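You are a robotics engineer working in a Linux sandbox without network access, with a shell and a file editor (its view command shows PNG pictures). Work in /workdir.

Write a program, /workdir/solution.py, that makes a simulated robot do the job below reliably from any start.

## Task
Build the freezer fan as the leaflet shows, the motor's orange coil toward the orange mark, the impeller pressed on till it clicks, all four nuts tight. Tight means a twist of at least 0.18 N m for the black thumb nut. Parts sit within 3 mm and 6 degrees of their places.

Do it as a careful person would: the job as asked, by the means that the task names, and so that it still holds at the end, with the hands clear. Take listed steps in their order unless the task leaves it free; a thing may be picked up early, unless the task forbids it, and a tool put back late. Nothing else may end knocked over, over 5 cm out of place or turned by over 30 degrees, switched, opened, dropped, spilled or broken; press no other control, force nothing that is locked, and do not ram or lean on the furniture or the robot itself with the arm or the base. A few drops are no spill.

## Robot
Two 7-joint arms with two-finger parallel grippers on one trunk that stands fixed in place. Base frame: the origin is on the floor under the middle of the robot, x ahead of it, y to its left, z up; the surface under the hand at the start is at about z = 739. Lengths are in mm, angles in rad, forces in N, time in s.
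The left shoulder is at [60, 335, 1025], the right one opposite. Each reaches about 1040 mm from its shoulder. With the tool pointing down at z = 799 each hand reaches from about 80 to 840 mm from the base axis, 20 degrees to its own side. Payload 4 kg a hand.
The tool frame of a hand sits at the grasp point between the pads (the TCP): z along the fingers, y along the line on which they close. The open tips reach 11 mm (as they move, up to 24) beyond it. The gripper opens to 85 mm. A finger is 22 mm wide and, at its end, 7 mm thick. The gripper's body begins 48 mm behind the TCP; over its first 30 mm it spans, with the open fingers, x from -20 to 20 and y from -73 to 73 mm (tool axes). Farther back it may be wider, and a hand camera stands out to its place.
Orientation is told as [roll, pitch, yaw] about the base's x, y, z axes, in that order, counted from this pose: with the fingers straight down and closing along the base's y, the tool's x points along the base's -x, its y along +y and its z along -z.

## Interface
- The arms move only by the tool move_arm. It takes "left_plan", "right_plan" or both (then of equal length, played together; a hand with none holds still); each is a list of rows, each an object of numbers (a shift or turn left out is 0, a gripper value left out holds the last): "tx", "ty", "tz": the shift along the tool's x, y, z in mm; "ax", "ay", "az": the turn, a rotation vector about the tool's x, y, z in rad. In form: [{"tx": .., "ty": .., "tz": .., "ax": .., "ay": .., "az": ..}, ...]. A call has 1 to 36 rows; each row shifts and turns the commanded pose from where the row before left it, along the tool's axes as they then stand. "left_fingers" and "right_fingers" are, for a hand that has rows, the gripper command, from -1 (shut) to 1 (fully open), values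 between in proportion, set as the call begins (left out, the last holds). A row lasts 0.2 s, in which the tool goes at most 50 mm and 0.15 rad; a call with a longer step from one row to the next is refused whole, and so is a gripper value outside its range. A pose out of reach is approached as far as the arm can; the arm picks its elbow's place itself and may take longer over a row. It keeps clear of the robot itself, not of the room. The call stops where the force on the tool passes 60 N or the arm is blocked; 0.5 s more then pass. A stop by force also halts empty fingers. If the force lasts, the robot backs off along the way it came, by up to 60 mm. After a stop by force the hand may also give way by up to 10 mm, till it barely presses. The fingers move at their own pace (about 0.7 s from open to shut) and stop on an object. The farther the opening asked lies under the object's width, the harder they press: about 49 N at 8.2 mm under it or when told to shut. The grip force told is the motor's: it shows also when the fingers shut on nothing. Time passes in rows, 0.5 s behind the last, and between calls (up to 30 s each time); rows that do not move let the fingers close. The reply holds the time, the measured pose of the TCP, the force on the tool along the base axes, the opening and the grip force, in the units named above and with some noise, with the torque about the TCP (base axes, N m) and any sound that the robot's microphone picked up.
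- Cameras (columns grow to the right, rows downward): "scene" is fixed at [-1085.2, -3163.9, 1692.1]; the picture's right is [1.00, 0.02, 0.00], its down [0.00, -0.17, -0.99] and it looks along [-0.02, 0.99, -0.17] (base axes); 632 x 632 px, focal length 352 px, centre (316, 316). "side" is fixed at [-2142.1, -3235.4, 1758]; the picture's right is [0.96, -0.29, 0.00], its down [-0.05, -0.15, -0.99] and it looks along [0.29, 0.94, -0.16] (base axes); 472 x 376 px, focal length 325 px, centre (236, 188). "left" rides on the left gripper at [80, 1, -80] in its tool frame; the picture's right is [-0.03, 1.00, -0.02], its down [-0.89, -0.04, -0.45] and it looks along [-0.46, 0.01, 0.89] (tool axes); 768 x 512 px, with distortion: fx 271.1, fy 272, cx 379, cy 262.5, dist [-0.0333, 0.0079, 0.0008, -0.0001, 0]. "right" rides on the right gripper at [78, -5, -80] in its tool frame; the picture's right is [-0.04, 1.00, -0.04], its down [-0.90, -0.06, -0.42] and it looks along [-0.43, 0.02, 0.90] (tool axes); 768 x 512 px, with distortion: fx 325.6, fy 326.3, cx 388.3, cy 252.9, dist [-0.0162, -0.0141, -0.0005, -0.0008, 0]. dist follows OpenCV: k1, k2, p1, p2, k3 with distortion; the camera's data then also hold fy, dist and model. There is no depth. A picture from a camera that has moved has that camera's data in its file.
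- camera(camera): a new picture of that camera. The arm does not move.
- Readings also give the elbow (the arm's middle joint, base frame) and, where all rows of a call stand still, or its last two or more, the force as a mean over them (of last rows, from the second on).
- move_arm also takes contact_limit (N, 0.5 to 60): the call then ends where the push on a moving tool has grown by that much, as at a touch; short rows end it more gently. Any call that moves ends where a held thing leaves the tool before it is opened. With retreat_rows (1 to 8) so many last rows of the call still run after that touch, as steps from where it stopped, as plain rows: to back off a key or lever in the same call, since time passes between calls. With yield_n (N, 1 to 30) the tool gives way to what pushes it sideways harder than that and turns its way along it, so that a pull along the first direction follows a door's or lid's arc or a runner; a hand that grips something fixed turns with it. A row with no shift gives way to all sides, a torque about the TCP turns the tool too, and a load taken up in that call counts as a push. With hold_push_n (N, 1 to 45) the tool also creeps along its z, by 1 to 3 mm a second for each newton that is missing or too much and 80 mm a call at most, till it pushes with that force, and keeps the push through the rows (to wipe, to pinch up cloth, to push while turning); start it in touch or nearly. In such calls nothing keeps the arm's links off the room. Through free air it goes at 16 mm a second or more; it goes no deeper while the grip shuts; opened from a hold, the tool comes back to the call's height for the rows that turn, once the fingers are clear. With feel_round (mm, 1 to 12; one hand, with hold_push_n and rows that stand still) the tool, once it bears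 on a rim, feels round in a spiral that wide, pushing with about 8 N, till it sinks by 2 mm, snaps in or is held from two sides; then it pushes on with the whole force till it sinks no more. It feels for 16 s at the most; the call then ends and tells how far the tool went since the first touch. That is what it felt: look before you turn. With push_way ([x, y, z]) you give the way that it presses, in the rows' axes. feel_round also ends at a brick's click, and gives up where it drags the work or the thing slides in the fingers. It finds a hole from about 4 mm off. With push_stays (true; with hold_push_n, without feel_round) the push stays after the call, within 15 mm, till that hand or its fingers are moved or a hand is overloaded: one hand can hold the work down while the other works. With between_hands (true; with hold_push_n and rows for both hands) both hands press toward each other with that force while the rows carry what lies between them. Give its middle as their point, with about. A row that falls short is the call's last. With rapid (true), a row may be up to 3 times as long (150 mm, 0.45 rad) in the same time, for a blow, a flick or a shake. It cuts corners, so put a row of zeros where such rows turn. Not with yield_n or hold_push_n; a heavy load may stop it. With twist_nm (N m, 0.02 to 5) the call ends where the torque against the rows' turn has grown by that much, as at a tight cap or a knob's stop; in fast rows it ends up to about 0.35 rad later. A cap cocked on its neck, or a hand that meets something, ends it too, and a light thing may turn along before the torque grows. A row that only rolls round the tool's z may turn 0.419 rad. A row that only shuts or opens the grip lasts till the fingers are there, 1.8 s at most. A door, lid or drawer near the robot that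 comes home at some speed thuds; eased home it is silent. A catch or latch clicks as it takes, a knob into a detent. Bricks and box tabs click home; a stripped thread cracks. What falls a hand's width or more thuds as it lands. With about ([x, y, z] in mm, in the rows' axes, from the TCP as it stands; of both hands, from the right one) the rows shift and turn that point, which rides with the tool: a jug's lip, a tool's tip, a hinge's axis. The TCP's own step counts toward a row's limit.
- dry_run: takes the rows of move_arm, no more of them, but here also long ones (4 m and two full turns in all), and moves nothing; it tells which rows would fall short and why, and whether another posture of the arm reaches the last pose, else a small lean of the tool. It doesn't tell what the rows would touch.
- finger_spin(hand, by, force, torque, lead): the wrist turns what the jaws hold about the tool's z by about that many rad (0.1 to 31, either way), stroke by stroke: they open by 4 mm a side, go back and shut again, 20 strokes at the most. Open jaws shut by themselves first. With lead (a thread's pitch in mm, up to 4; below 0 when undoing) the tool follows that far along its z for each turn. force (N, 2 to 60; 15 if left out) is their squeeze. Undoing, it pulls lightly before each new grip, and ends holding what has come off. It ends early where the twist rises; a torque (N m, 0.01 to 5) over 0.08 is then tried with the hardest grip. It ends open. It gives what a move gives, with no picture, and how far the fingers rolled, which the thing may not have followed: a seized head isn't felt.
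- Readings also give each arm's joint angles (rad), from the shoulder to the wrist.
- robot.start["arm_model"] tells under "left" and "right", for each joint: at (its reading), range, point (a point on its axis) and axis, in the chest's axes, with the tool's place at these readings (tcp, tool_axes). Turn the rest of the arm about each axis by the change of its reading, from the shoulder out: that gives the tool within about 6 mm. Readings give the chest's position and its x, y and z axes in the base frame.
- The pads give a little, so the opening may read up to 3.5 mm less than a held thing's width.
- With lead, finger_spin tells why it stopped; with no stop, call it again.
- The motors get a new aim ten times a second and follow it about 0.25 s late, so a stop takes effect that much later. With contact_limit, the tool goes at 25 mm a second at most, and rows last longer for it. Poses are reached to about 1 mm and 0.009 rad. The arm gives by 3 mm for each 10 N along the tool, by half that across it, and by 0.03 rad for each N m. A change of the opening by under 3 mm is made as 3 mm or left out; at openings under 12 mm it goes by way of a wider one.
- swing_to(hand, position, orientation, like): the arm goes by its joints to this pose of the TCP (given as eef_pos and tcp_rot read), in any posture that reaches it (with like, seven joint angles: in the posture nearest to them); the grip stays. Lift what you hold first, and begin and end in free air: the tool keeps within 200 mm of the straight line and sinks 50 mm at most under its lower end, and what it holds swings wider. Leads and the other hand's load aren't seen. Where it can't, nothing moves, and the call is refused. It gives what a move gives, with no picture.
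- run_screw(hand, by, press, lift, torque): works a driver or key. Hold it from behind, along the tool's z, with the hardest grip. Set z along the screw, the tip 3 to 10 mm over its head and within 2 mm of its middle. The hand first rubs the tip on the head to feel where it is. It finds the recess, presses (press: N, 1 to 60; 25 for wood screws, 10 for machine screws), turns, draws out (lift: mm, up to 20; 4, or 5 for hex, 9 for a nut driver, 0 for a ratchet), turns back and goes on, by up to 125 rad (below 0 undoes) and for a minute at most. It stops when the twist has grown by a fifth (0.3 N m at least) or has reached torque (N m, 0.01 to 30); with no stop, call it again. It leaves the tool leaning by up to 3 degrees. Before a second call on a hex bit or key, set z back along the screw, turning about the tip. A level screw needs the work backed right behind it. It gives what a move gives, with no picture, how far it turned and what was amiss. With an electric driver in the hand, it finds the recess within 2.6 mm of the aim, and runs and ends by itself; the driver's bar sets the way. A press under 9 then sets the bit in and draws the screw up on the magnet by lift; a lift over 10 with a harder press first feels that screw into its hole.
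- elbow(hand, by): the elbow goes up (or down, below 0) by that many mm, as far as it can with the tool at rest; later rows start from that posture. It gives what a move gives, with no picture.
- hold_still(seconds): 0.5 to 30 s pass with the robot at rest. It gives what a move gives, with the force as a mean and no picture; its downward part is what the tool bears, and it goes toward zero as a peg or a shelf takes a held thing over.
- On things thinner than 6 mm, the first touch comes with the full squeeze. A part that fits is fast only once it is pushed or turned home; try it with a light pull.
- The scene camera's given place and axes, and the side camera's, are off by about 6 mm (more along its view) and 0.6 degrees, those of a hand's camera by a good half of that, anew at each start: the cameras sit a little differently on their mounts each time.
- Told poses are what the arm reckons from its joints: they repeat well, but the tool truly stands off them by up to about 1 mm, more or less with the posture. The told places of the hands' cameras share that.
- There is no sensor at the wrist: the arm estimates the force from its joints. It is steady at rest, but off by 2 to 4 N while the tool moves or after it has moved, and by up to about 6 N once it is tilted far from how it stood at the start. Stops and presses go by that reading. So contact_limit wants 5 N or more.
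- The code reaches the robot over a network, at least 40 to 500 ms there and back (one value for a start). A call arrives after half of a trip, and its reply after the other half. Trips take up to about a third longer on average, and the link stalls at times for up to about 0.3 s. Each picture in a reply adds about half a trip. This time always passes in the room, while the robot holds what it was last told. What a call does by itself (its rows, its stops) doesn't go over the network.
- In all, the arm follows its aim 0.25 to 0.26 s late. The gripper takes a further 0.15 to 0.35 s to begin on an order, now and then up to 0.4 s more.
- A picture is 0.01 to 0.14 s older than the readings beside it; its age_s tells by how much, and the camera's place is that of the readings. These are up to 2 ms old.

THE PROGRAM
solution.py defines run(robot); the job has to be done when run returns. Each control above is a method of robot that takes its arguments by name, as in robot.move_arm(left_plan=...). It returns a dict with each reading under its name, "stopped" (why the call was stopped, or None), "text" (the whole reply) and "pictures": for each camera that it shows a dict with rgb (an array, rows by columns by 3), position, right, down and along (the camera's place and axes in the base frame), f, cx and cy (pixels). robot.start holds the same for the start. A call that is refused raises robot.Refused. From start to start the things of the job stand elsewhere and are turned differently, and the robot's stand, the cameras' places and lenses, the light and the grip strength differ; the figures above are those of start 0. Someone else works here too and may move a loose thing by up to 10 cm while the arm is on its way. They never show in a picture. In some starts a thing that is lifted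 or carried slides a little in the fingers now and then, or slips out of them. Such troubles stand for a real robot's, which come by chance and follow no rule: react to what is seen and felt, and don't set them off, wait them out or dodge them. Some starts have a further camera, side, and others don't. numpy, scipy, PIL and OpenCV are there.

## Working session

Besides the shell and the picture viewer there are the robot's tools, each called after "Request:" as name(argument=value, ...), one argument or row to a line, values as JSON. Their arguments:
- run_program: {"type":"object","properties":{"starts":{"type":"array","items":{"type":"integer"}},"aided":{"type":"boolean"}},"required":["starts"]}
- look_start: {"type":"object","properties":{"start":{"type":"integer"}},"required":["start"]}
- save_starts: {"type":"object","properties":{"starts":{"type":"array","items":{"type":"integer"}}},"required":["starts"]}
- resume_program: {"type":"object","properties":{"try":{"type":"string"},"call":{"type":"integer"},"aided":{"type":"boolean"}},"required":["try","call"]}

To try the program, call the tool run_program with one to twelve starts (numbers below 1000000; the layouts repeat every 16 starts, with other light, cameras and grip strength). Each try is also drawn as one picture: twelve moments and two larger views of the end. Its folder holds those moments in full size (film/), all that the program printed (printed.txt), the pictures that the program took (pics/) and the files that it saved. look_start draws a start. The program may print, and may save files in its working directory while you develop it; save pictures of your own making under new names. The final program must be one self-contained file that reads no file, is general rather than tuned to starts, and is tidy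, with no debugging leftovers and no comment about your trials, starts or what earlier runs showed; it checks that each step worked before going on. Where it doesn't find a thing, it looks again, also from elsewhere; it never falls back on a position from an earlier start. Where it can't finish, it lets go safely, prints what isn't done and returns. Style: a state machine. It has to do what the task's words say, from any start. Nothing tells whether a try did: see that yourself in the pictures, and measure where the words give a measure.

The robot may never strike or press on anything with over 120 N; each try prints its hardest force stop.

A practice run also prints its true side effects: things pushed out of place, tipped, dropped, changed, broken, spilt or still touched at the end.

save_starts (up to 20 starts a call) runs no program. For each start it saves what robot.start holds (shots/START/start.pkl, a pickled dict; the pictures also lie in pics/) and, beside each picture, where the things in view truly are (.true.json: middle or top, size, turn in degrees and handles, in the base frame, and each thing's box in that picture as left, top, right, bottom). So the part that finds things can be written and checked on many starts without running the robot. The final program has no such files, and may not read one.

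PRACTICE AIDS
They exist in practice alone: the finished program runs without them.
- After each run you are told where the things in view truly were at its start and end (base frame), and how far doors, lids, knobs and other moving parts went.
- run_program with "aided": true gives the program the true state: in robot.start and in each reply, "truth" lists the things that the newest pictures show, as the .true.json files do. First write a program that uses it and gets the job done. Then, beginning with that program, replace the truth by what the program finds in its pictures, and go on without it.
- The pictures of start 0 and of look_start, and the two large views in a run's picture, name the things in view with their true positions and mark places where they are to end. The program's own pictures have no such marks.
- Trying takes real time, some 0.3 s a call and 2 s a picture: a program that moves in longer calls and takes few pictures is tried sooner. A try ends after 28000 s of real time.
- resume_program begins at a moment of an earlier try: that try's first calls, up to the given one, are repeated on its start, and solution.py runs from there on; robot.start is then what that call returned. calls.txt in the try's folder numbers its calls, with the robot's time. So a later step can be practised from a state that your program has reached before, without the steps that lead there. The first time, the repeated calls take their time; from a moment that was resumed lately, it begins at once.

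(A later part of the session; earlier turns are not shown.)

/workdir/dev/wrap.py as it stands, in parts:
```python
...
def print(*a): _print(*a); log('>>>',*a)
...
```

View /tmp/end_0.png

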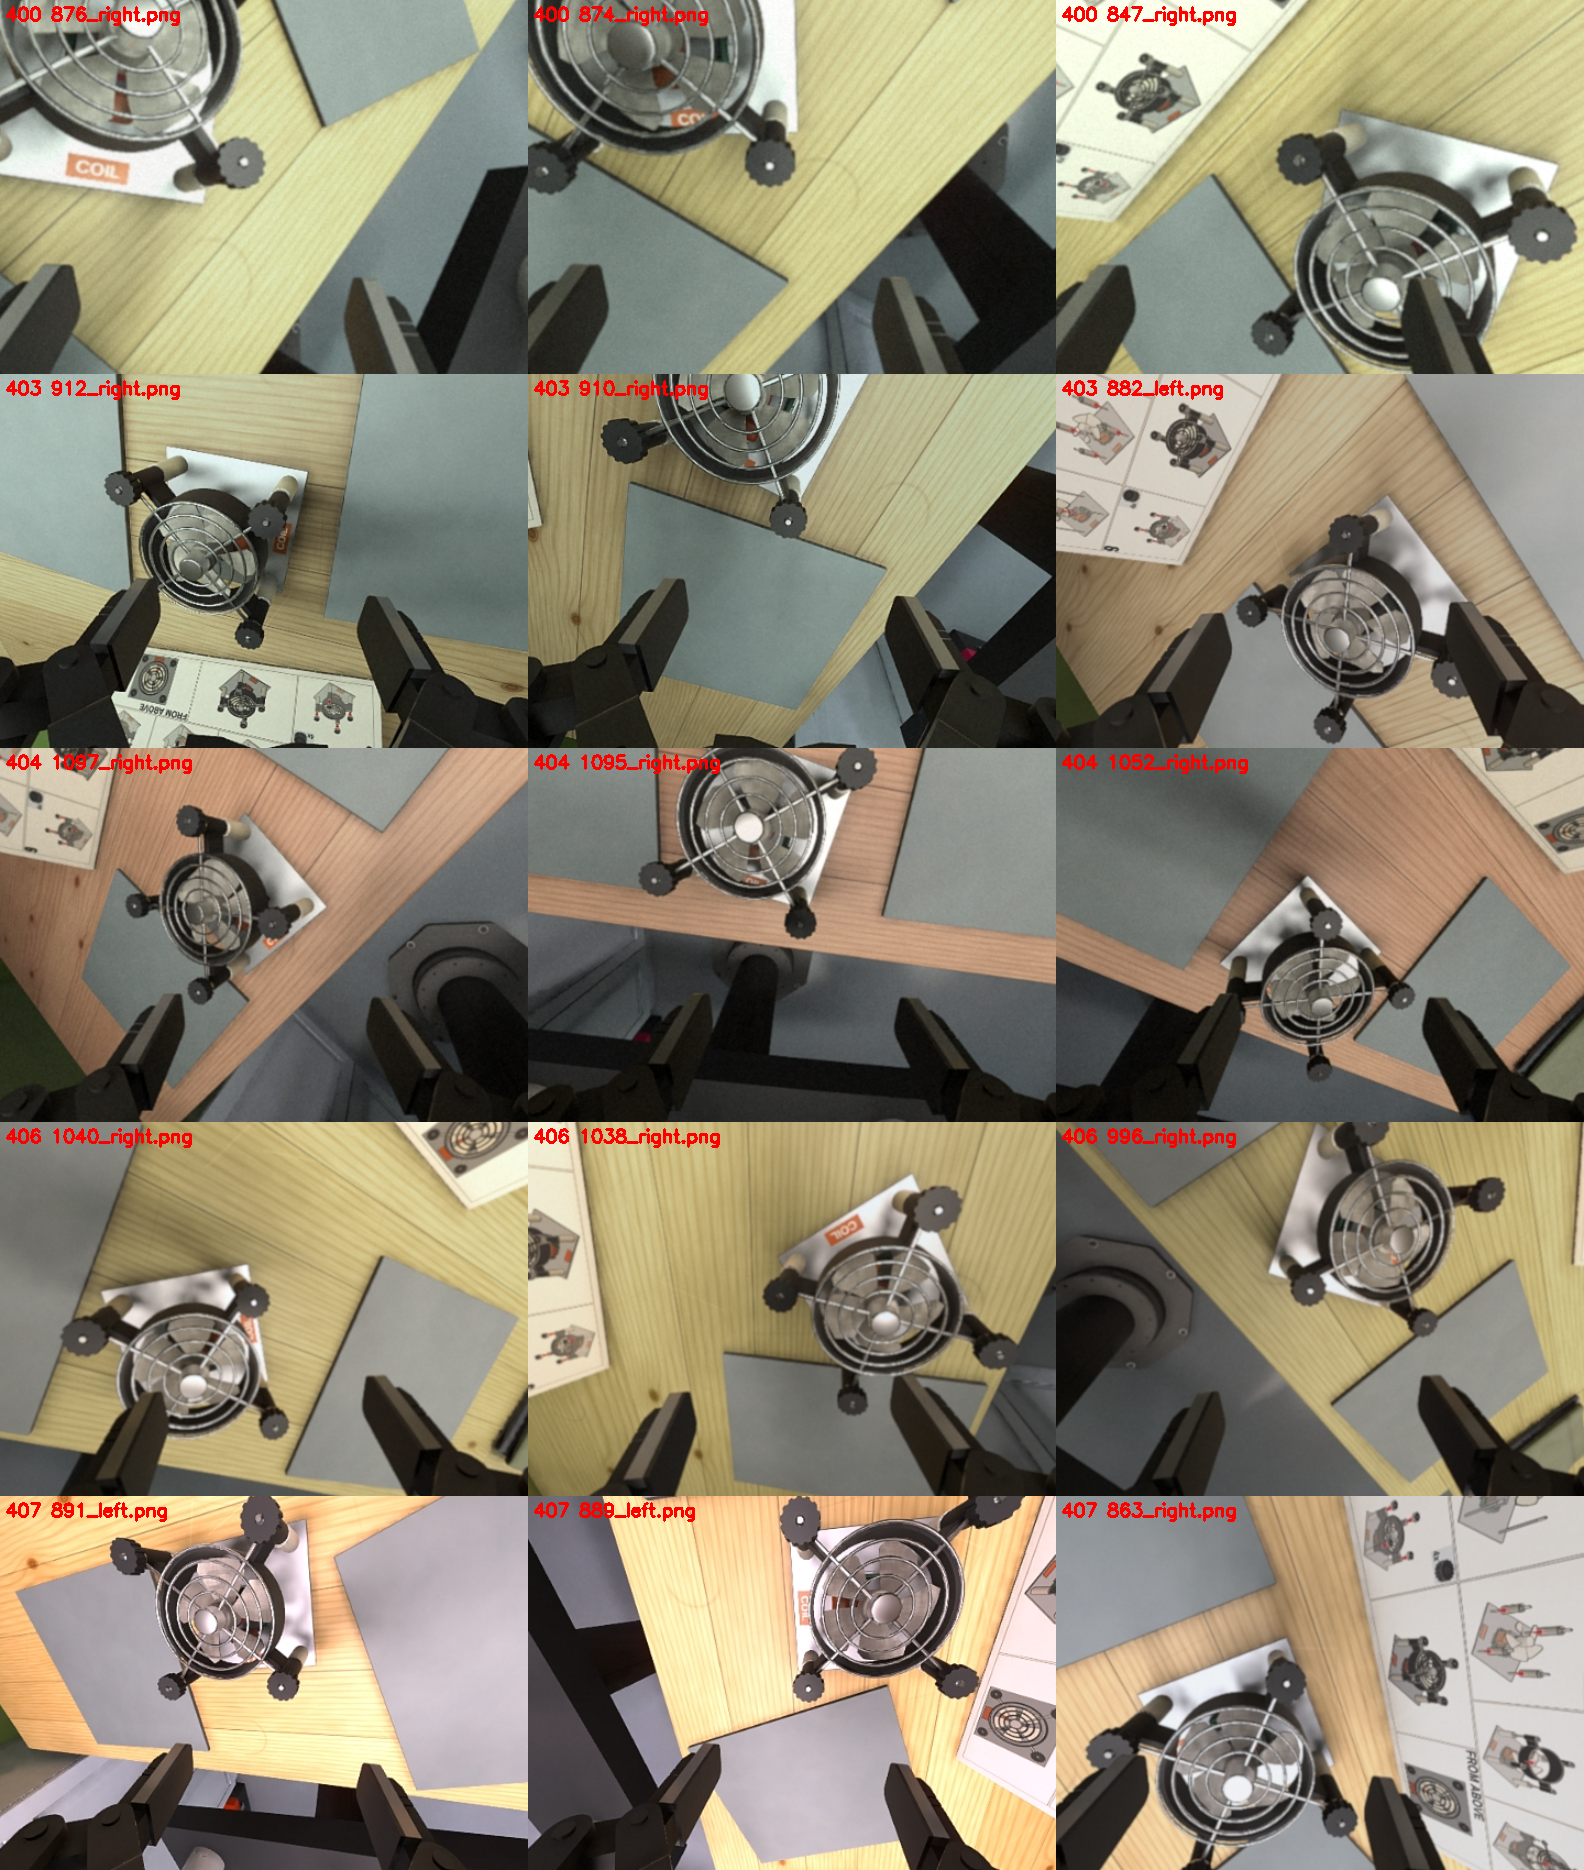

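View /tmp/end_5.png

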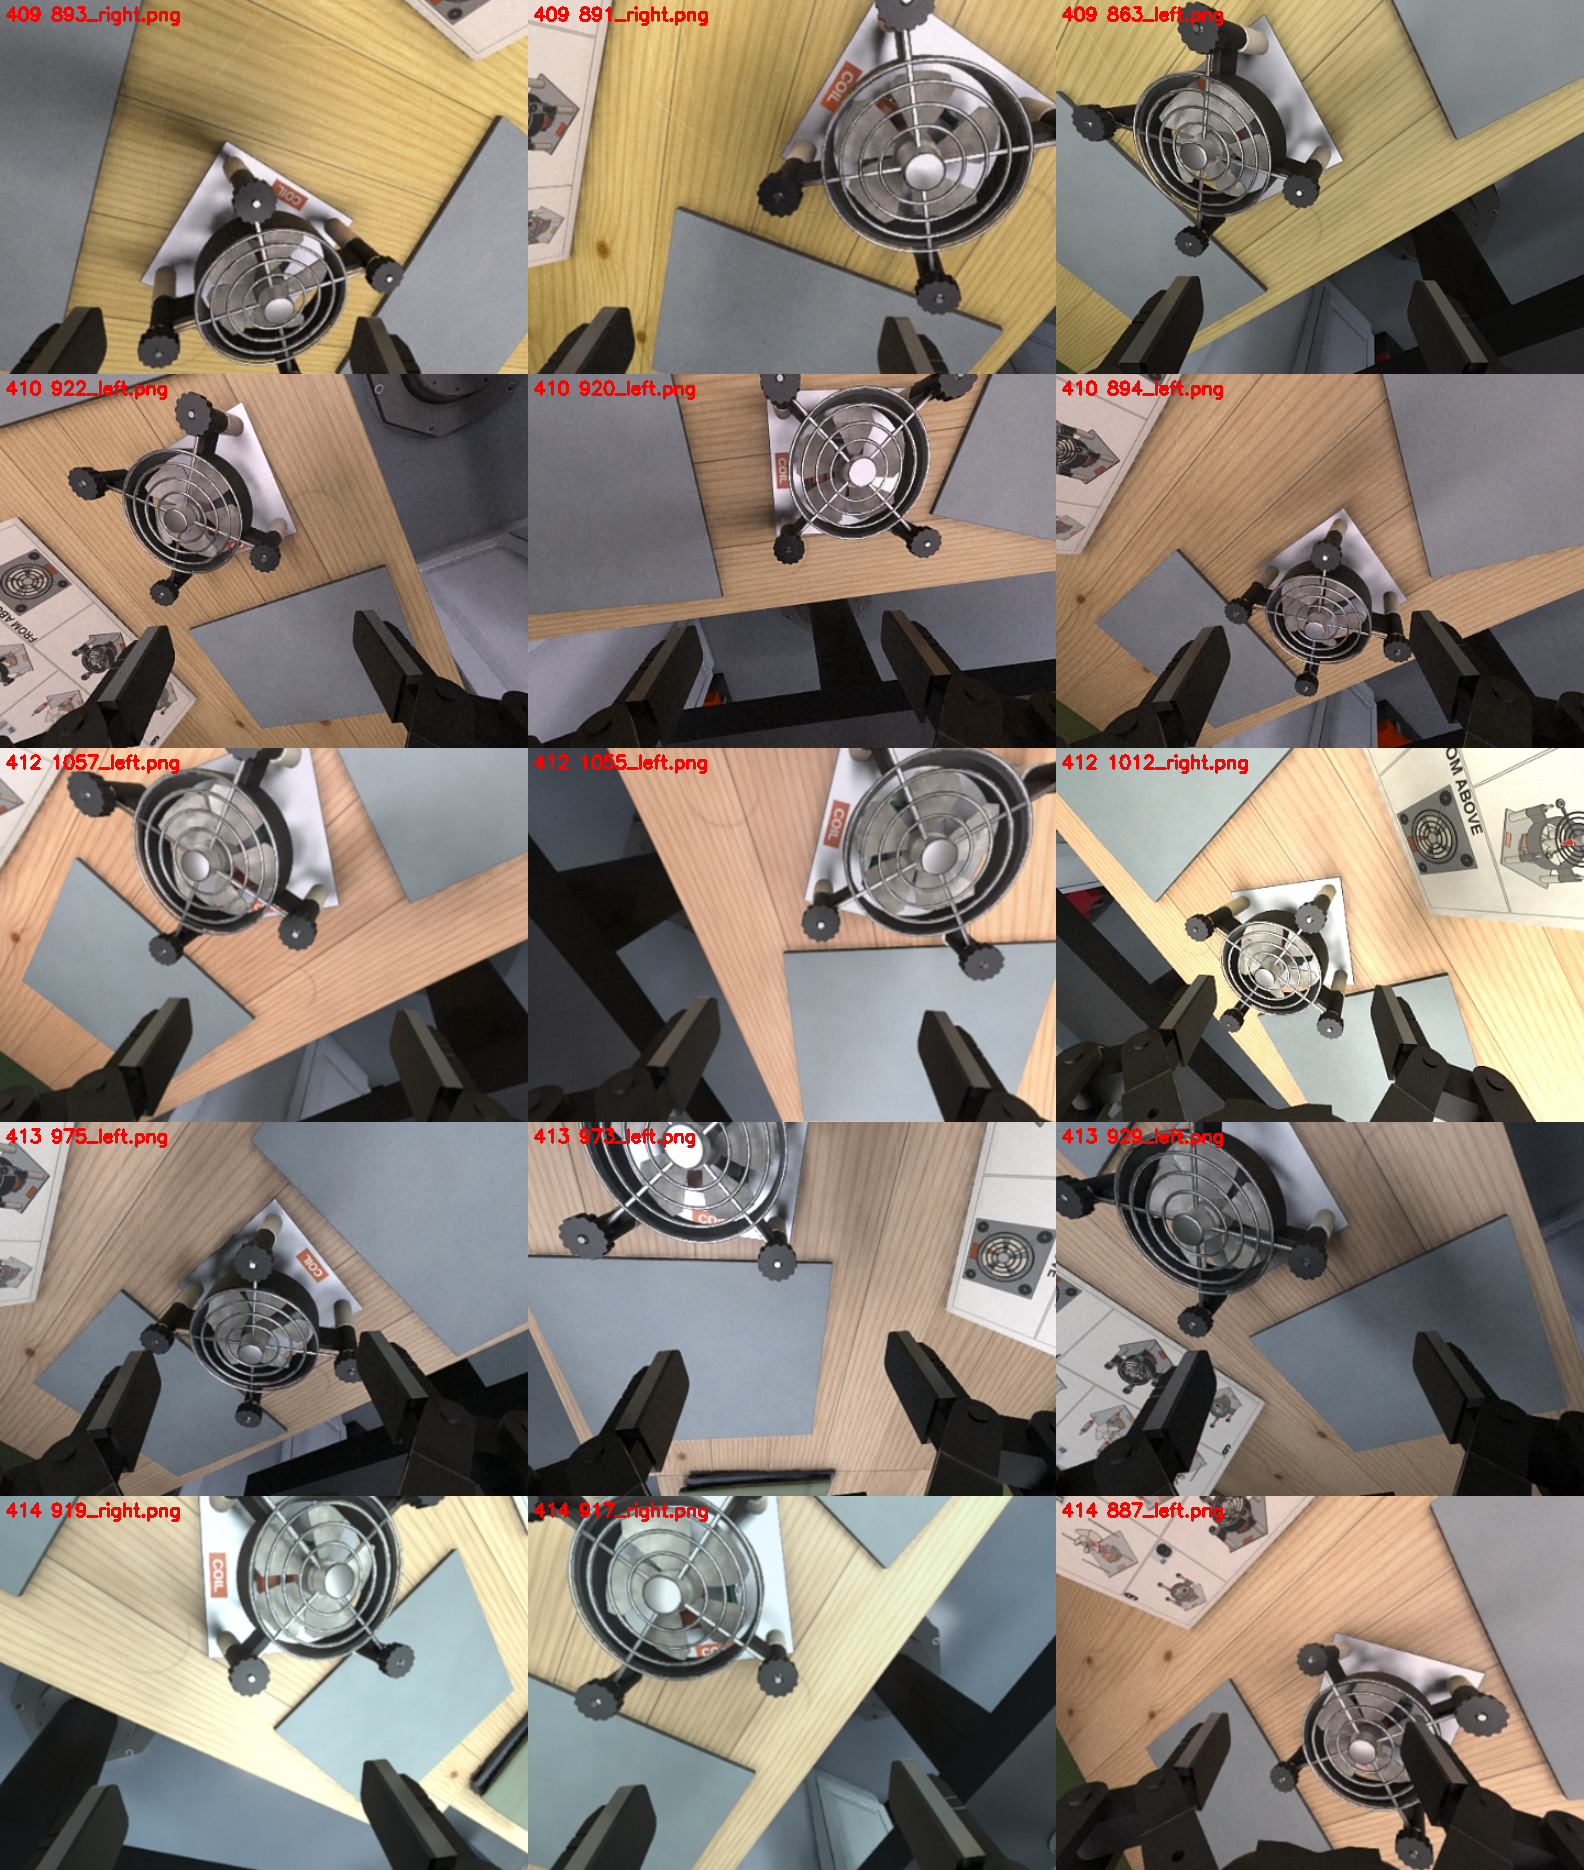

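```bash
cd /workdir && cat runs/0[12]*/log.txt | grep " finger " | sed -E 's/.*\} \[[^]]*\] \[[^]]*\] F \[[^]]*\] Mz [-0-9.]+ w [-0-9.]+ [-0-9.]+ //; s/[-0-9.]+/N/g' | sort | uniq -c | sort -rn | cut -c1-400 | head; echo; grep -h " finger " runs/025_*/log.txt | grep twist | cut -c1-420 | head -5; echo; grep -h "tightened" runs/025_*/printed.txt | sort | uniq -c | head -8; sed -n '855,901p' runs/026_start413/calls.txt | tr '\n' ';'; cat dev/rbuild.sh
```

```text
    245 fingers rolled: N | strokes: N (Ns)
    139 fingers rolled: N | strokes: N | stopped: the twist at the wrist rose to the torque asked for (Ns)
     12 head pan, tilt: [N, N] | fingers rolled: N | strokes: N (Ns)
      8 stops so far: N, the hardest at N N | fingers rolled: N | strokes: N (Ns)
      8 fingers rolled: N | strokes: N | stopped: the jaws are shut, and hold nothing (Ns)
      4 stops so far: N, the hardest at N N | fingers rolled: N | strokes: N | stopped: the twist at the wrist rose to the torque asked for (Ns)
      4 head pan, tilt: [N, N] | fingers rolled: N | strokes: N | stopped: the twist at the wrist rose to the torque asked for (Ns)
      3 fingers rolled: N | strokes: N | stopped: the grip shut on nothing (Ns)

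[539 p180]    1508.0 r finger {'by': 12.57, 'lead': 1.0, 'torque': 0.27} [602.6, -219.4, 865.7] [-0.004, -0.009, 2.677] F [1.9, 0.6, -1.5] Mz 0.0 w 37.2 0.1 fingers rolled: 6.685 | strokes: 5 | stopped: the twist at the wrist rose to the torque asked for (139.8s)
[560 p184]    1716.9 l finger {'by': 12.57, 'lead': 1.0, 'torque': 0.27} [617.6, -49.8, 865.6] [-0.019, -0.018, 2.878] F [-2.6, 0.8, 0.3] Mz 0.02 w 37.5 0.0 fingers rolled: 6.772 | strokes: 5 | stopped: the twist at the wrist rose to the torque asked for (147.4s)
[582 p188]    1934.0 r finger {'by': 12.57, 'lead': 1.0, 'torque': 0.27} [691.2, -145.3, 864.9] [0.009, -0.005, -2.733] F [0.7, -2.6, -1.4] Mz -0.06 w 37.5 0.1 fingers rolled: 6.894 | strokes: 5 | stopped: the twist at the wrist rose to the torque asked for (152.2s)
[604 p192]    2149.4 r finger {'by': 12.57, 'lead': 1.0, 'torque': 0.27} [522.9, -121.4, 864.4] [-0.005, -0.003, 2.779] F [0.8, 0.2, -0.7] Mz 0.01 w 37.2 0.1 fingers rolled: 6.964 | strokes: 5 | stopped: the twist at the wrist rose to the torque asked for (187.8s)
[509 p184]    1541.3 r finger {'by': 12.57, 'lead': 1.0, 'torque': 0.27} [589.2, -108.3, 854.4] [0.007, 0.003, 2.667] F [0.7, -1.2, 1.3] Mz -0.07 w 37.4 0.1 fingers rolled: 11.065 | strokes: 6 | stopped: the twist at the wrist rose to the torque asked for (181.3s)

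      7 nut tightened with about 0.27 N m
      3 nut tightened with about 0.28 N m
      3 nut tightened with about 0.29 N m
      1 nut tightened with about 0.32 N m
      1 nut tightened with about 0.33 N m
      2 nut tightened with about 0.34 N m
      1 nut tightened with about 0.35 N m
      3 nut tightened with about 0.36 N m
855 2666.4 s move_arm;856 2668.4 s move_arm;857 2674.6 s move_arm;858 2677.0 s swing_to;859 2681.2 s move_arm;860 2684.1 s move_arm;861 2684.3 s camera;862 2688.8 s move_arm;863 2689.1 s camera;864 2698.4 s move_arm;865 2698.6 s camera;866 2700.1 s move_arm;867 2702.7 s move_arm;868 2705.0 s move_arm;869 2708.6 s move_arm;870 2708.8 s camera;871 2710.5 s move_arm;872 2713.5 s move_arm;873 2714.6 s move_arm;874 2715.8 s move_arm;875 2716.9 s move_arm;876 2718.1 s move_arm;877 2720.3 s move_arm;878 2722.2 s move_arm;879 2723.4 s move_arm;880 2724.6 s move_arm;881 2725.7 s move_arm;882 2726.9 s move_arm;883 2728.1 s move_arm;884 2729.3 s move_arm;885 2730.5 s move_arm;886 2731.6 s move_arm;887 2732.7 s move_arm;888 2734.7 s move_arm;889 2735.8 s move_arm;890 2737.0 s move_arm;891 2738.1 s move_arm;892 2739.3 s move_arm;893 2740.8 s move_arm;894 2742.0 s move_arm;895 2743.1 s move_arm;896 2744.3 s move_arm;897 2745.5 s move_arm;898 2747.4 s move_arm;899 2749.2 s move_arm;900 2761.3 s finger_spin;901 2763.2 s move_arm;#!/bin/bash
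# usage: rbuild.sh "[('RUN',CALL),...]" 'stop condition' limit [experiment.py]
cd /workdir; (cat src/*.py dev/wrap.py dev/resume.py $4; echo "POINTS=$1"; echo "STOP=lambda j: ${2:-False}"; echo "LIMIT=${3:-9000}") > solution.py; python -c "exec(open('/workdir/solution.py').read())" && rm -f log.txt && echo built
```

```bash
cd /workdir && cp solution.py /tmp/final_026.py && cp -r src /tmp/src_026 && grep -n "def spun" -A3 src/*.py && cat > solution.py <<'E'
import numpy as np
def run(robot):
    s=robot.start
    print({k:s[k] for k in ('left_width','right_width','left_eef_pos','right_eef_pos')})
    h='right' if s['right_width']>s['left_width'] else 'left'
    w0=s[h+'_width']
    def mv(rows,f=None):
        a={h+'_plan':rows}
        if f is not None: a[h+'_fingers']=2*f/85-1
        return robot.move_arm(**a)
    def roll(sign,n): return [mv([{'az':sign*0.04}]*2)[h+'_moment'][2] for _ in range(n)]
    still=[{'tz':0}]*5
    print(h,'idle undo',roll(-1,4)); print('idle on',roll(1,8))
    mv(still,w0-19); r=mv(still,0); print('grip',r[h+'_width'],r[h+'_grasp_force'])
    print('on',roll(1,20))
    r=robot.finger_spin(hand=h,by=12.57,lead=1.0,torque=0.27)
    print([l for l in r['text'].split('\n') if not l.startswith(('left','right','chest'))])
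    print('idle undo',roll(-1,4))
    mv(still,w0-19); r=mv(still,0); print('grip',r[h+'_width'],r[h+'_grasp_force'])
    print('undo',roll(-1,20))
    mv(still,w0)
E
```

```text
src/a_geometry.py:70:def spun(angle):
src/a_geometry.py-71-    return pose_of(rotation=turn(Z * angle))
src/a_geometry.py-72-
src/a_geometry.py-73-
```

Request:
resume_program(
  try="026_start413",
  call=872,
)

```text
start 413: the program ran to its end; ended at 2804 s after 62 calls; force stops 0; side effects: the hand isn't clear of fan base; fan nut was turned back after it was tightened; picture: runs/027_start413/film.png
truly, at the start (base frame, mm): fan base plate middle [528.0, 39.0, 800.0], turned 0.0 degrees; motor cushion middle [347.0, 336.0, 759.0], turned -4.0 degrees; fan motor middle [420.0, 332.0, 785.0], turned -89.0 degrees; drip ring middle [590.0, -301.0, 757.0], turned -157.0 degrees; fan shroud middle [594.0, 340.0, 771.0], turned -118.0 degrees; fan guard middle [574.0, -162.0, 760.0], turned -14.0 degrees; fan spacer middle [460.0, 286.0, 777.0], turned 63.0 degrees; fan spacer middle [379.0, 451.0, 777.0], turned 18.0 degrees; fan spacer middle [430.0, 381.0, 777.0], turned -153.0 degrees; fan spacer middle [621.0, 222.0, 777.0], turned 10.0 degrees; fan impeller middle [404.0, -176.0, 767.0], turned -136.0 degrees; black thumb nut middle [489.0, -268.0, 760.0], turned -144.0 degrees; black thumb nut middle [540.0, -315.0, 760.0], turned -160.0 degrees; black thumb nut middle [637.0, 446.0, 760.0], turned -110.0 degrees; black thumb nut middle [467.0, -358.0, 760.0], turned -19.0 degrees; fan motor board middle [489.0, 336.0, 748.0], turned -91.0 degrees
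truly, at the end (base frame, mm): fan base plate middle [528.0, 39.0, 800.0], turned -1.0 degrees; motor cushion middle [528.0, 39.0, 757.0], turned -1.0 degrees; fan motor middle [528.0, 31.0, 788.0], turned -2.0 degrees; drip ring middle [528.0, 40.0, 797.0], turned -127.0 degrees; fan shroud middle [528.0, 38.0, 819.0], turned 179.0 degrees; fan guard middle [528.0, 39.0, 845.0], turned -1.0 degrees; fan spacer middle [467.0, 101.0, 775.0], turned 53.0 degrees; fan spacer middle [591.0, 100.0, 775.0], turned -31.0 degrees; fan spacer middle [588.0, -25.0, 775.0], turned 151.0 degrees; fan spacer middle [465.0, -22.0, 775.0], turned -21.0 degrees; fan impeller middle [528.0, 39.0, 818.0], turned -138.0 degrees; black thumb nut middle [467.0, 102.0, 847.0], turned -19.0 degrees; black thumb nut middle [588.0, -24.0, 848.0], turned 31.0 degrees; black thumb nut middle [591.0, 99.0, 847.0], turned -32.0 degrees; black thumb nut middle [464.0, -21.0, 847.0], turned 111.0 degrees; fan guard board middle [502.0, -224.0, 748.0], turned -85.0 degrees
{'left_width': 30.8, 'right_width': 36.4, 'left_eef_pos': [463.3, 110.7, 866.1], 'right_eef_pos': [588.7, -24.9, 869.0]}
right idle undo [0.0, 0.14, 0.02, 0.02]
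idle on [-0.02, -0.04, 0.13, 0.09, 0.0, 0.09, 0.11, 0.11]
grip 26.0 32.3
on [0.07, 0.26, 0.28, 0.42, 0.2, 0.19, 0.23, 0.07, 0.06, 0.28, 0.22, 0.07, 0.15, 0.16, 0.16, 0.32, 0.41, 0.37, 0.38, 0.15]
['time_s: 2769.9', 'fingers rolled: 0.035', 'strokes: 2', 'stopped: the twist at the wrist rose to the torque asked for']
idle undo [-0.08, -0.11, -0.08, -0.03]
grip 26.0 32.9
undo [-0.16, 0.03, -0.17, -0.37, -0.24, -0.11, -0.05, -0.2, -0.12, -0.26, -0.3, -0.13, -0.02, 0.19, 0.19, 0.1, 0.01, 0.0, 0.14, 0.07]
```

```bash
cd /workdir && cp solution.py dev/x_twist.py && cp /tmp/final_026.py solution.py && cmp solution.py runs/026_start413/solution.py && echo restored
```

```text
restored
```

```bash
cd /workdir && cat > /tmp/sheet.py <<'E'
import glob,cv2,numpy as np,sys
r,a,b,out=sys.argv[1],int(sys.argv[2]),int(sys.argv[3]),sys.argv[4]
ps=sorted(glob.glob(f'runs/{r}/pics/*.png'),key=lambda p:int(p.split('/')[-1].split('_')[0]))[a:b]
ims=[]
for p in ps:
    im=cv2.resize(cv2.imread(p)[60:480,104:664],(320,240),interpolation=cv2.INTER_AREA)
    cv2.putText(im,p.split('/')[-1],(5,16),0,0.5,(0,0,255),2); ims.append(im)
while len(ims)%6: ims.append(ims[0]*0)
cv2.imwrite(out,np.vstack([np.hstack(ims[i:i+6]) for i in range(0,len(ims),6)]))
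E
for s in 406 407; do awk '/camera/{n++} /finger_spin/{print n; exit}' runs/026_start$s/calls.txt; done
n=$(awk '/camera/{n++} /finger_spin/{print n; exit}' runs/026_start406/calls.txt); python /tmp/sheet.py 026_start406 $((n-32)) $((n-2)) /tmp/s406.png; python /tmp/sheet.py 026_start407 40 64 /tmp/s407.png
```

```text
196
169
```

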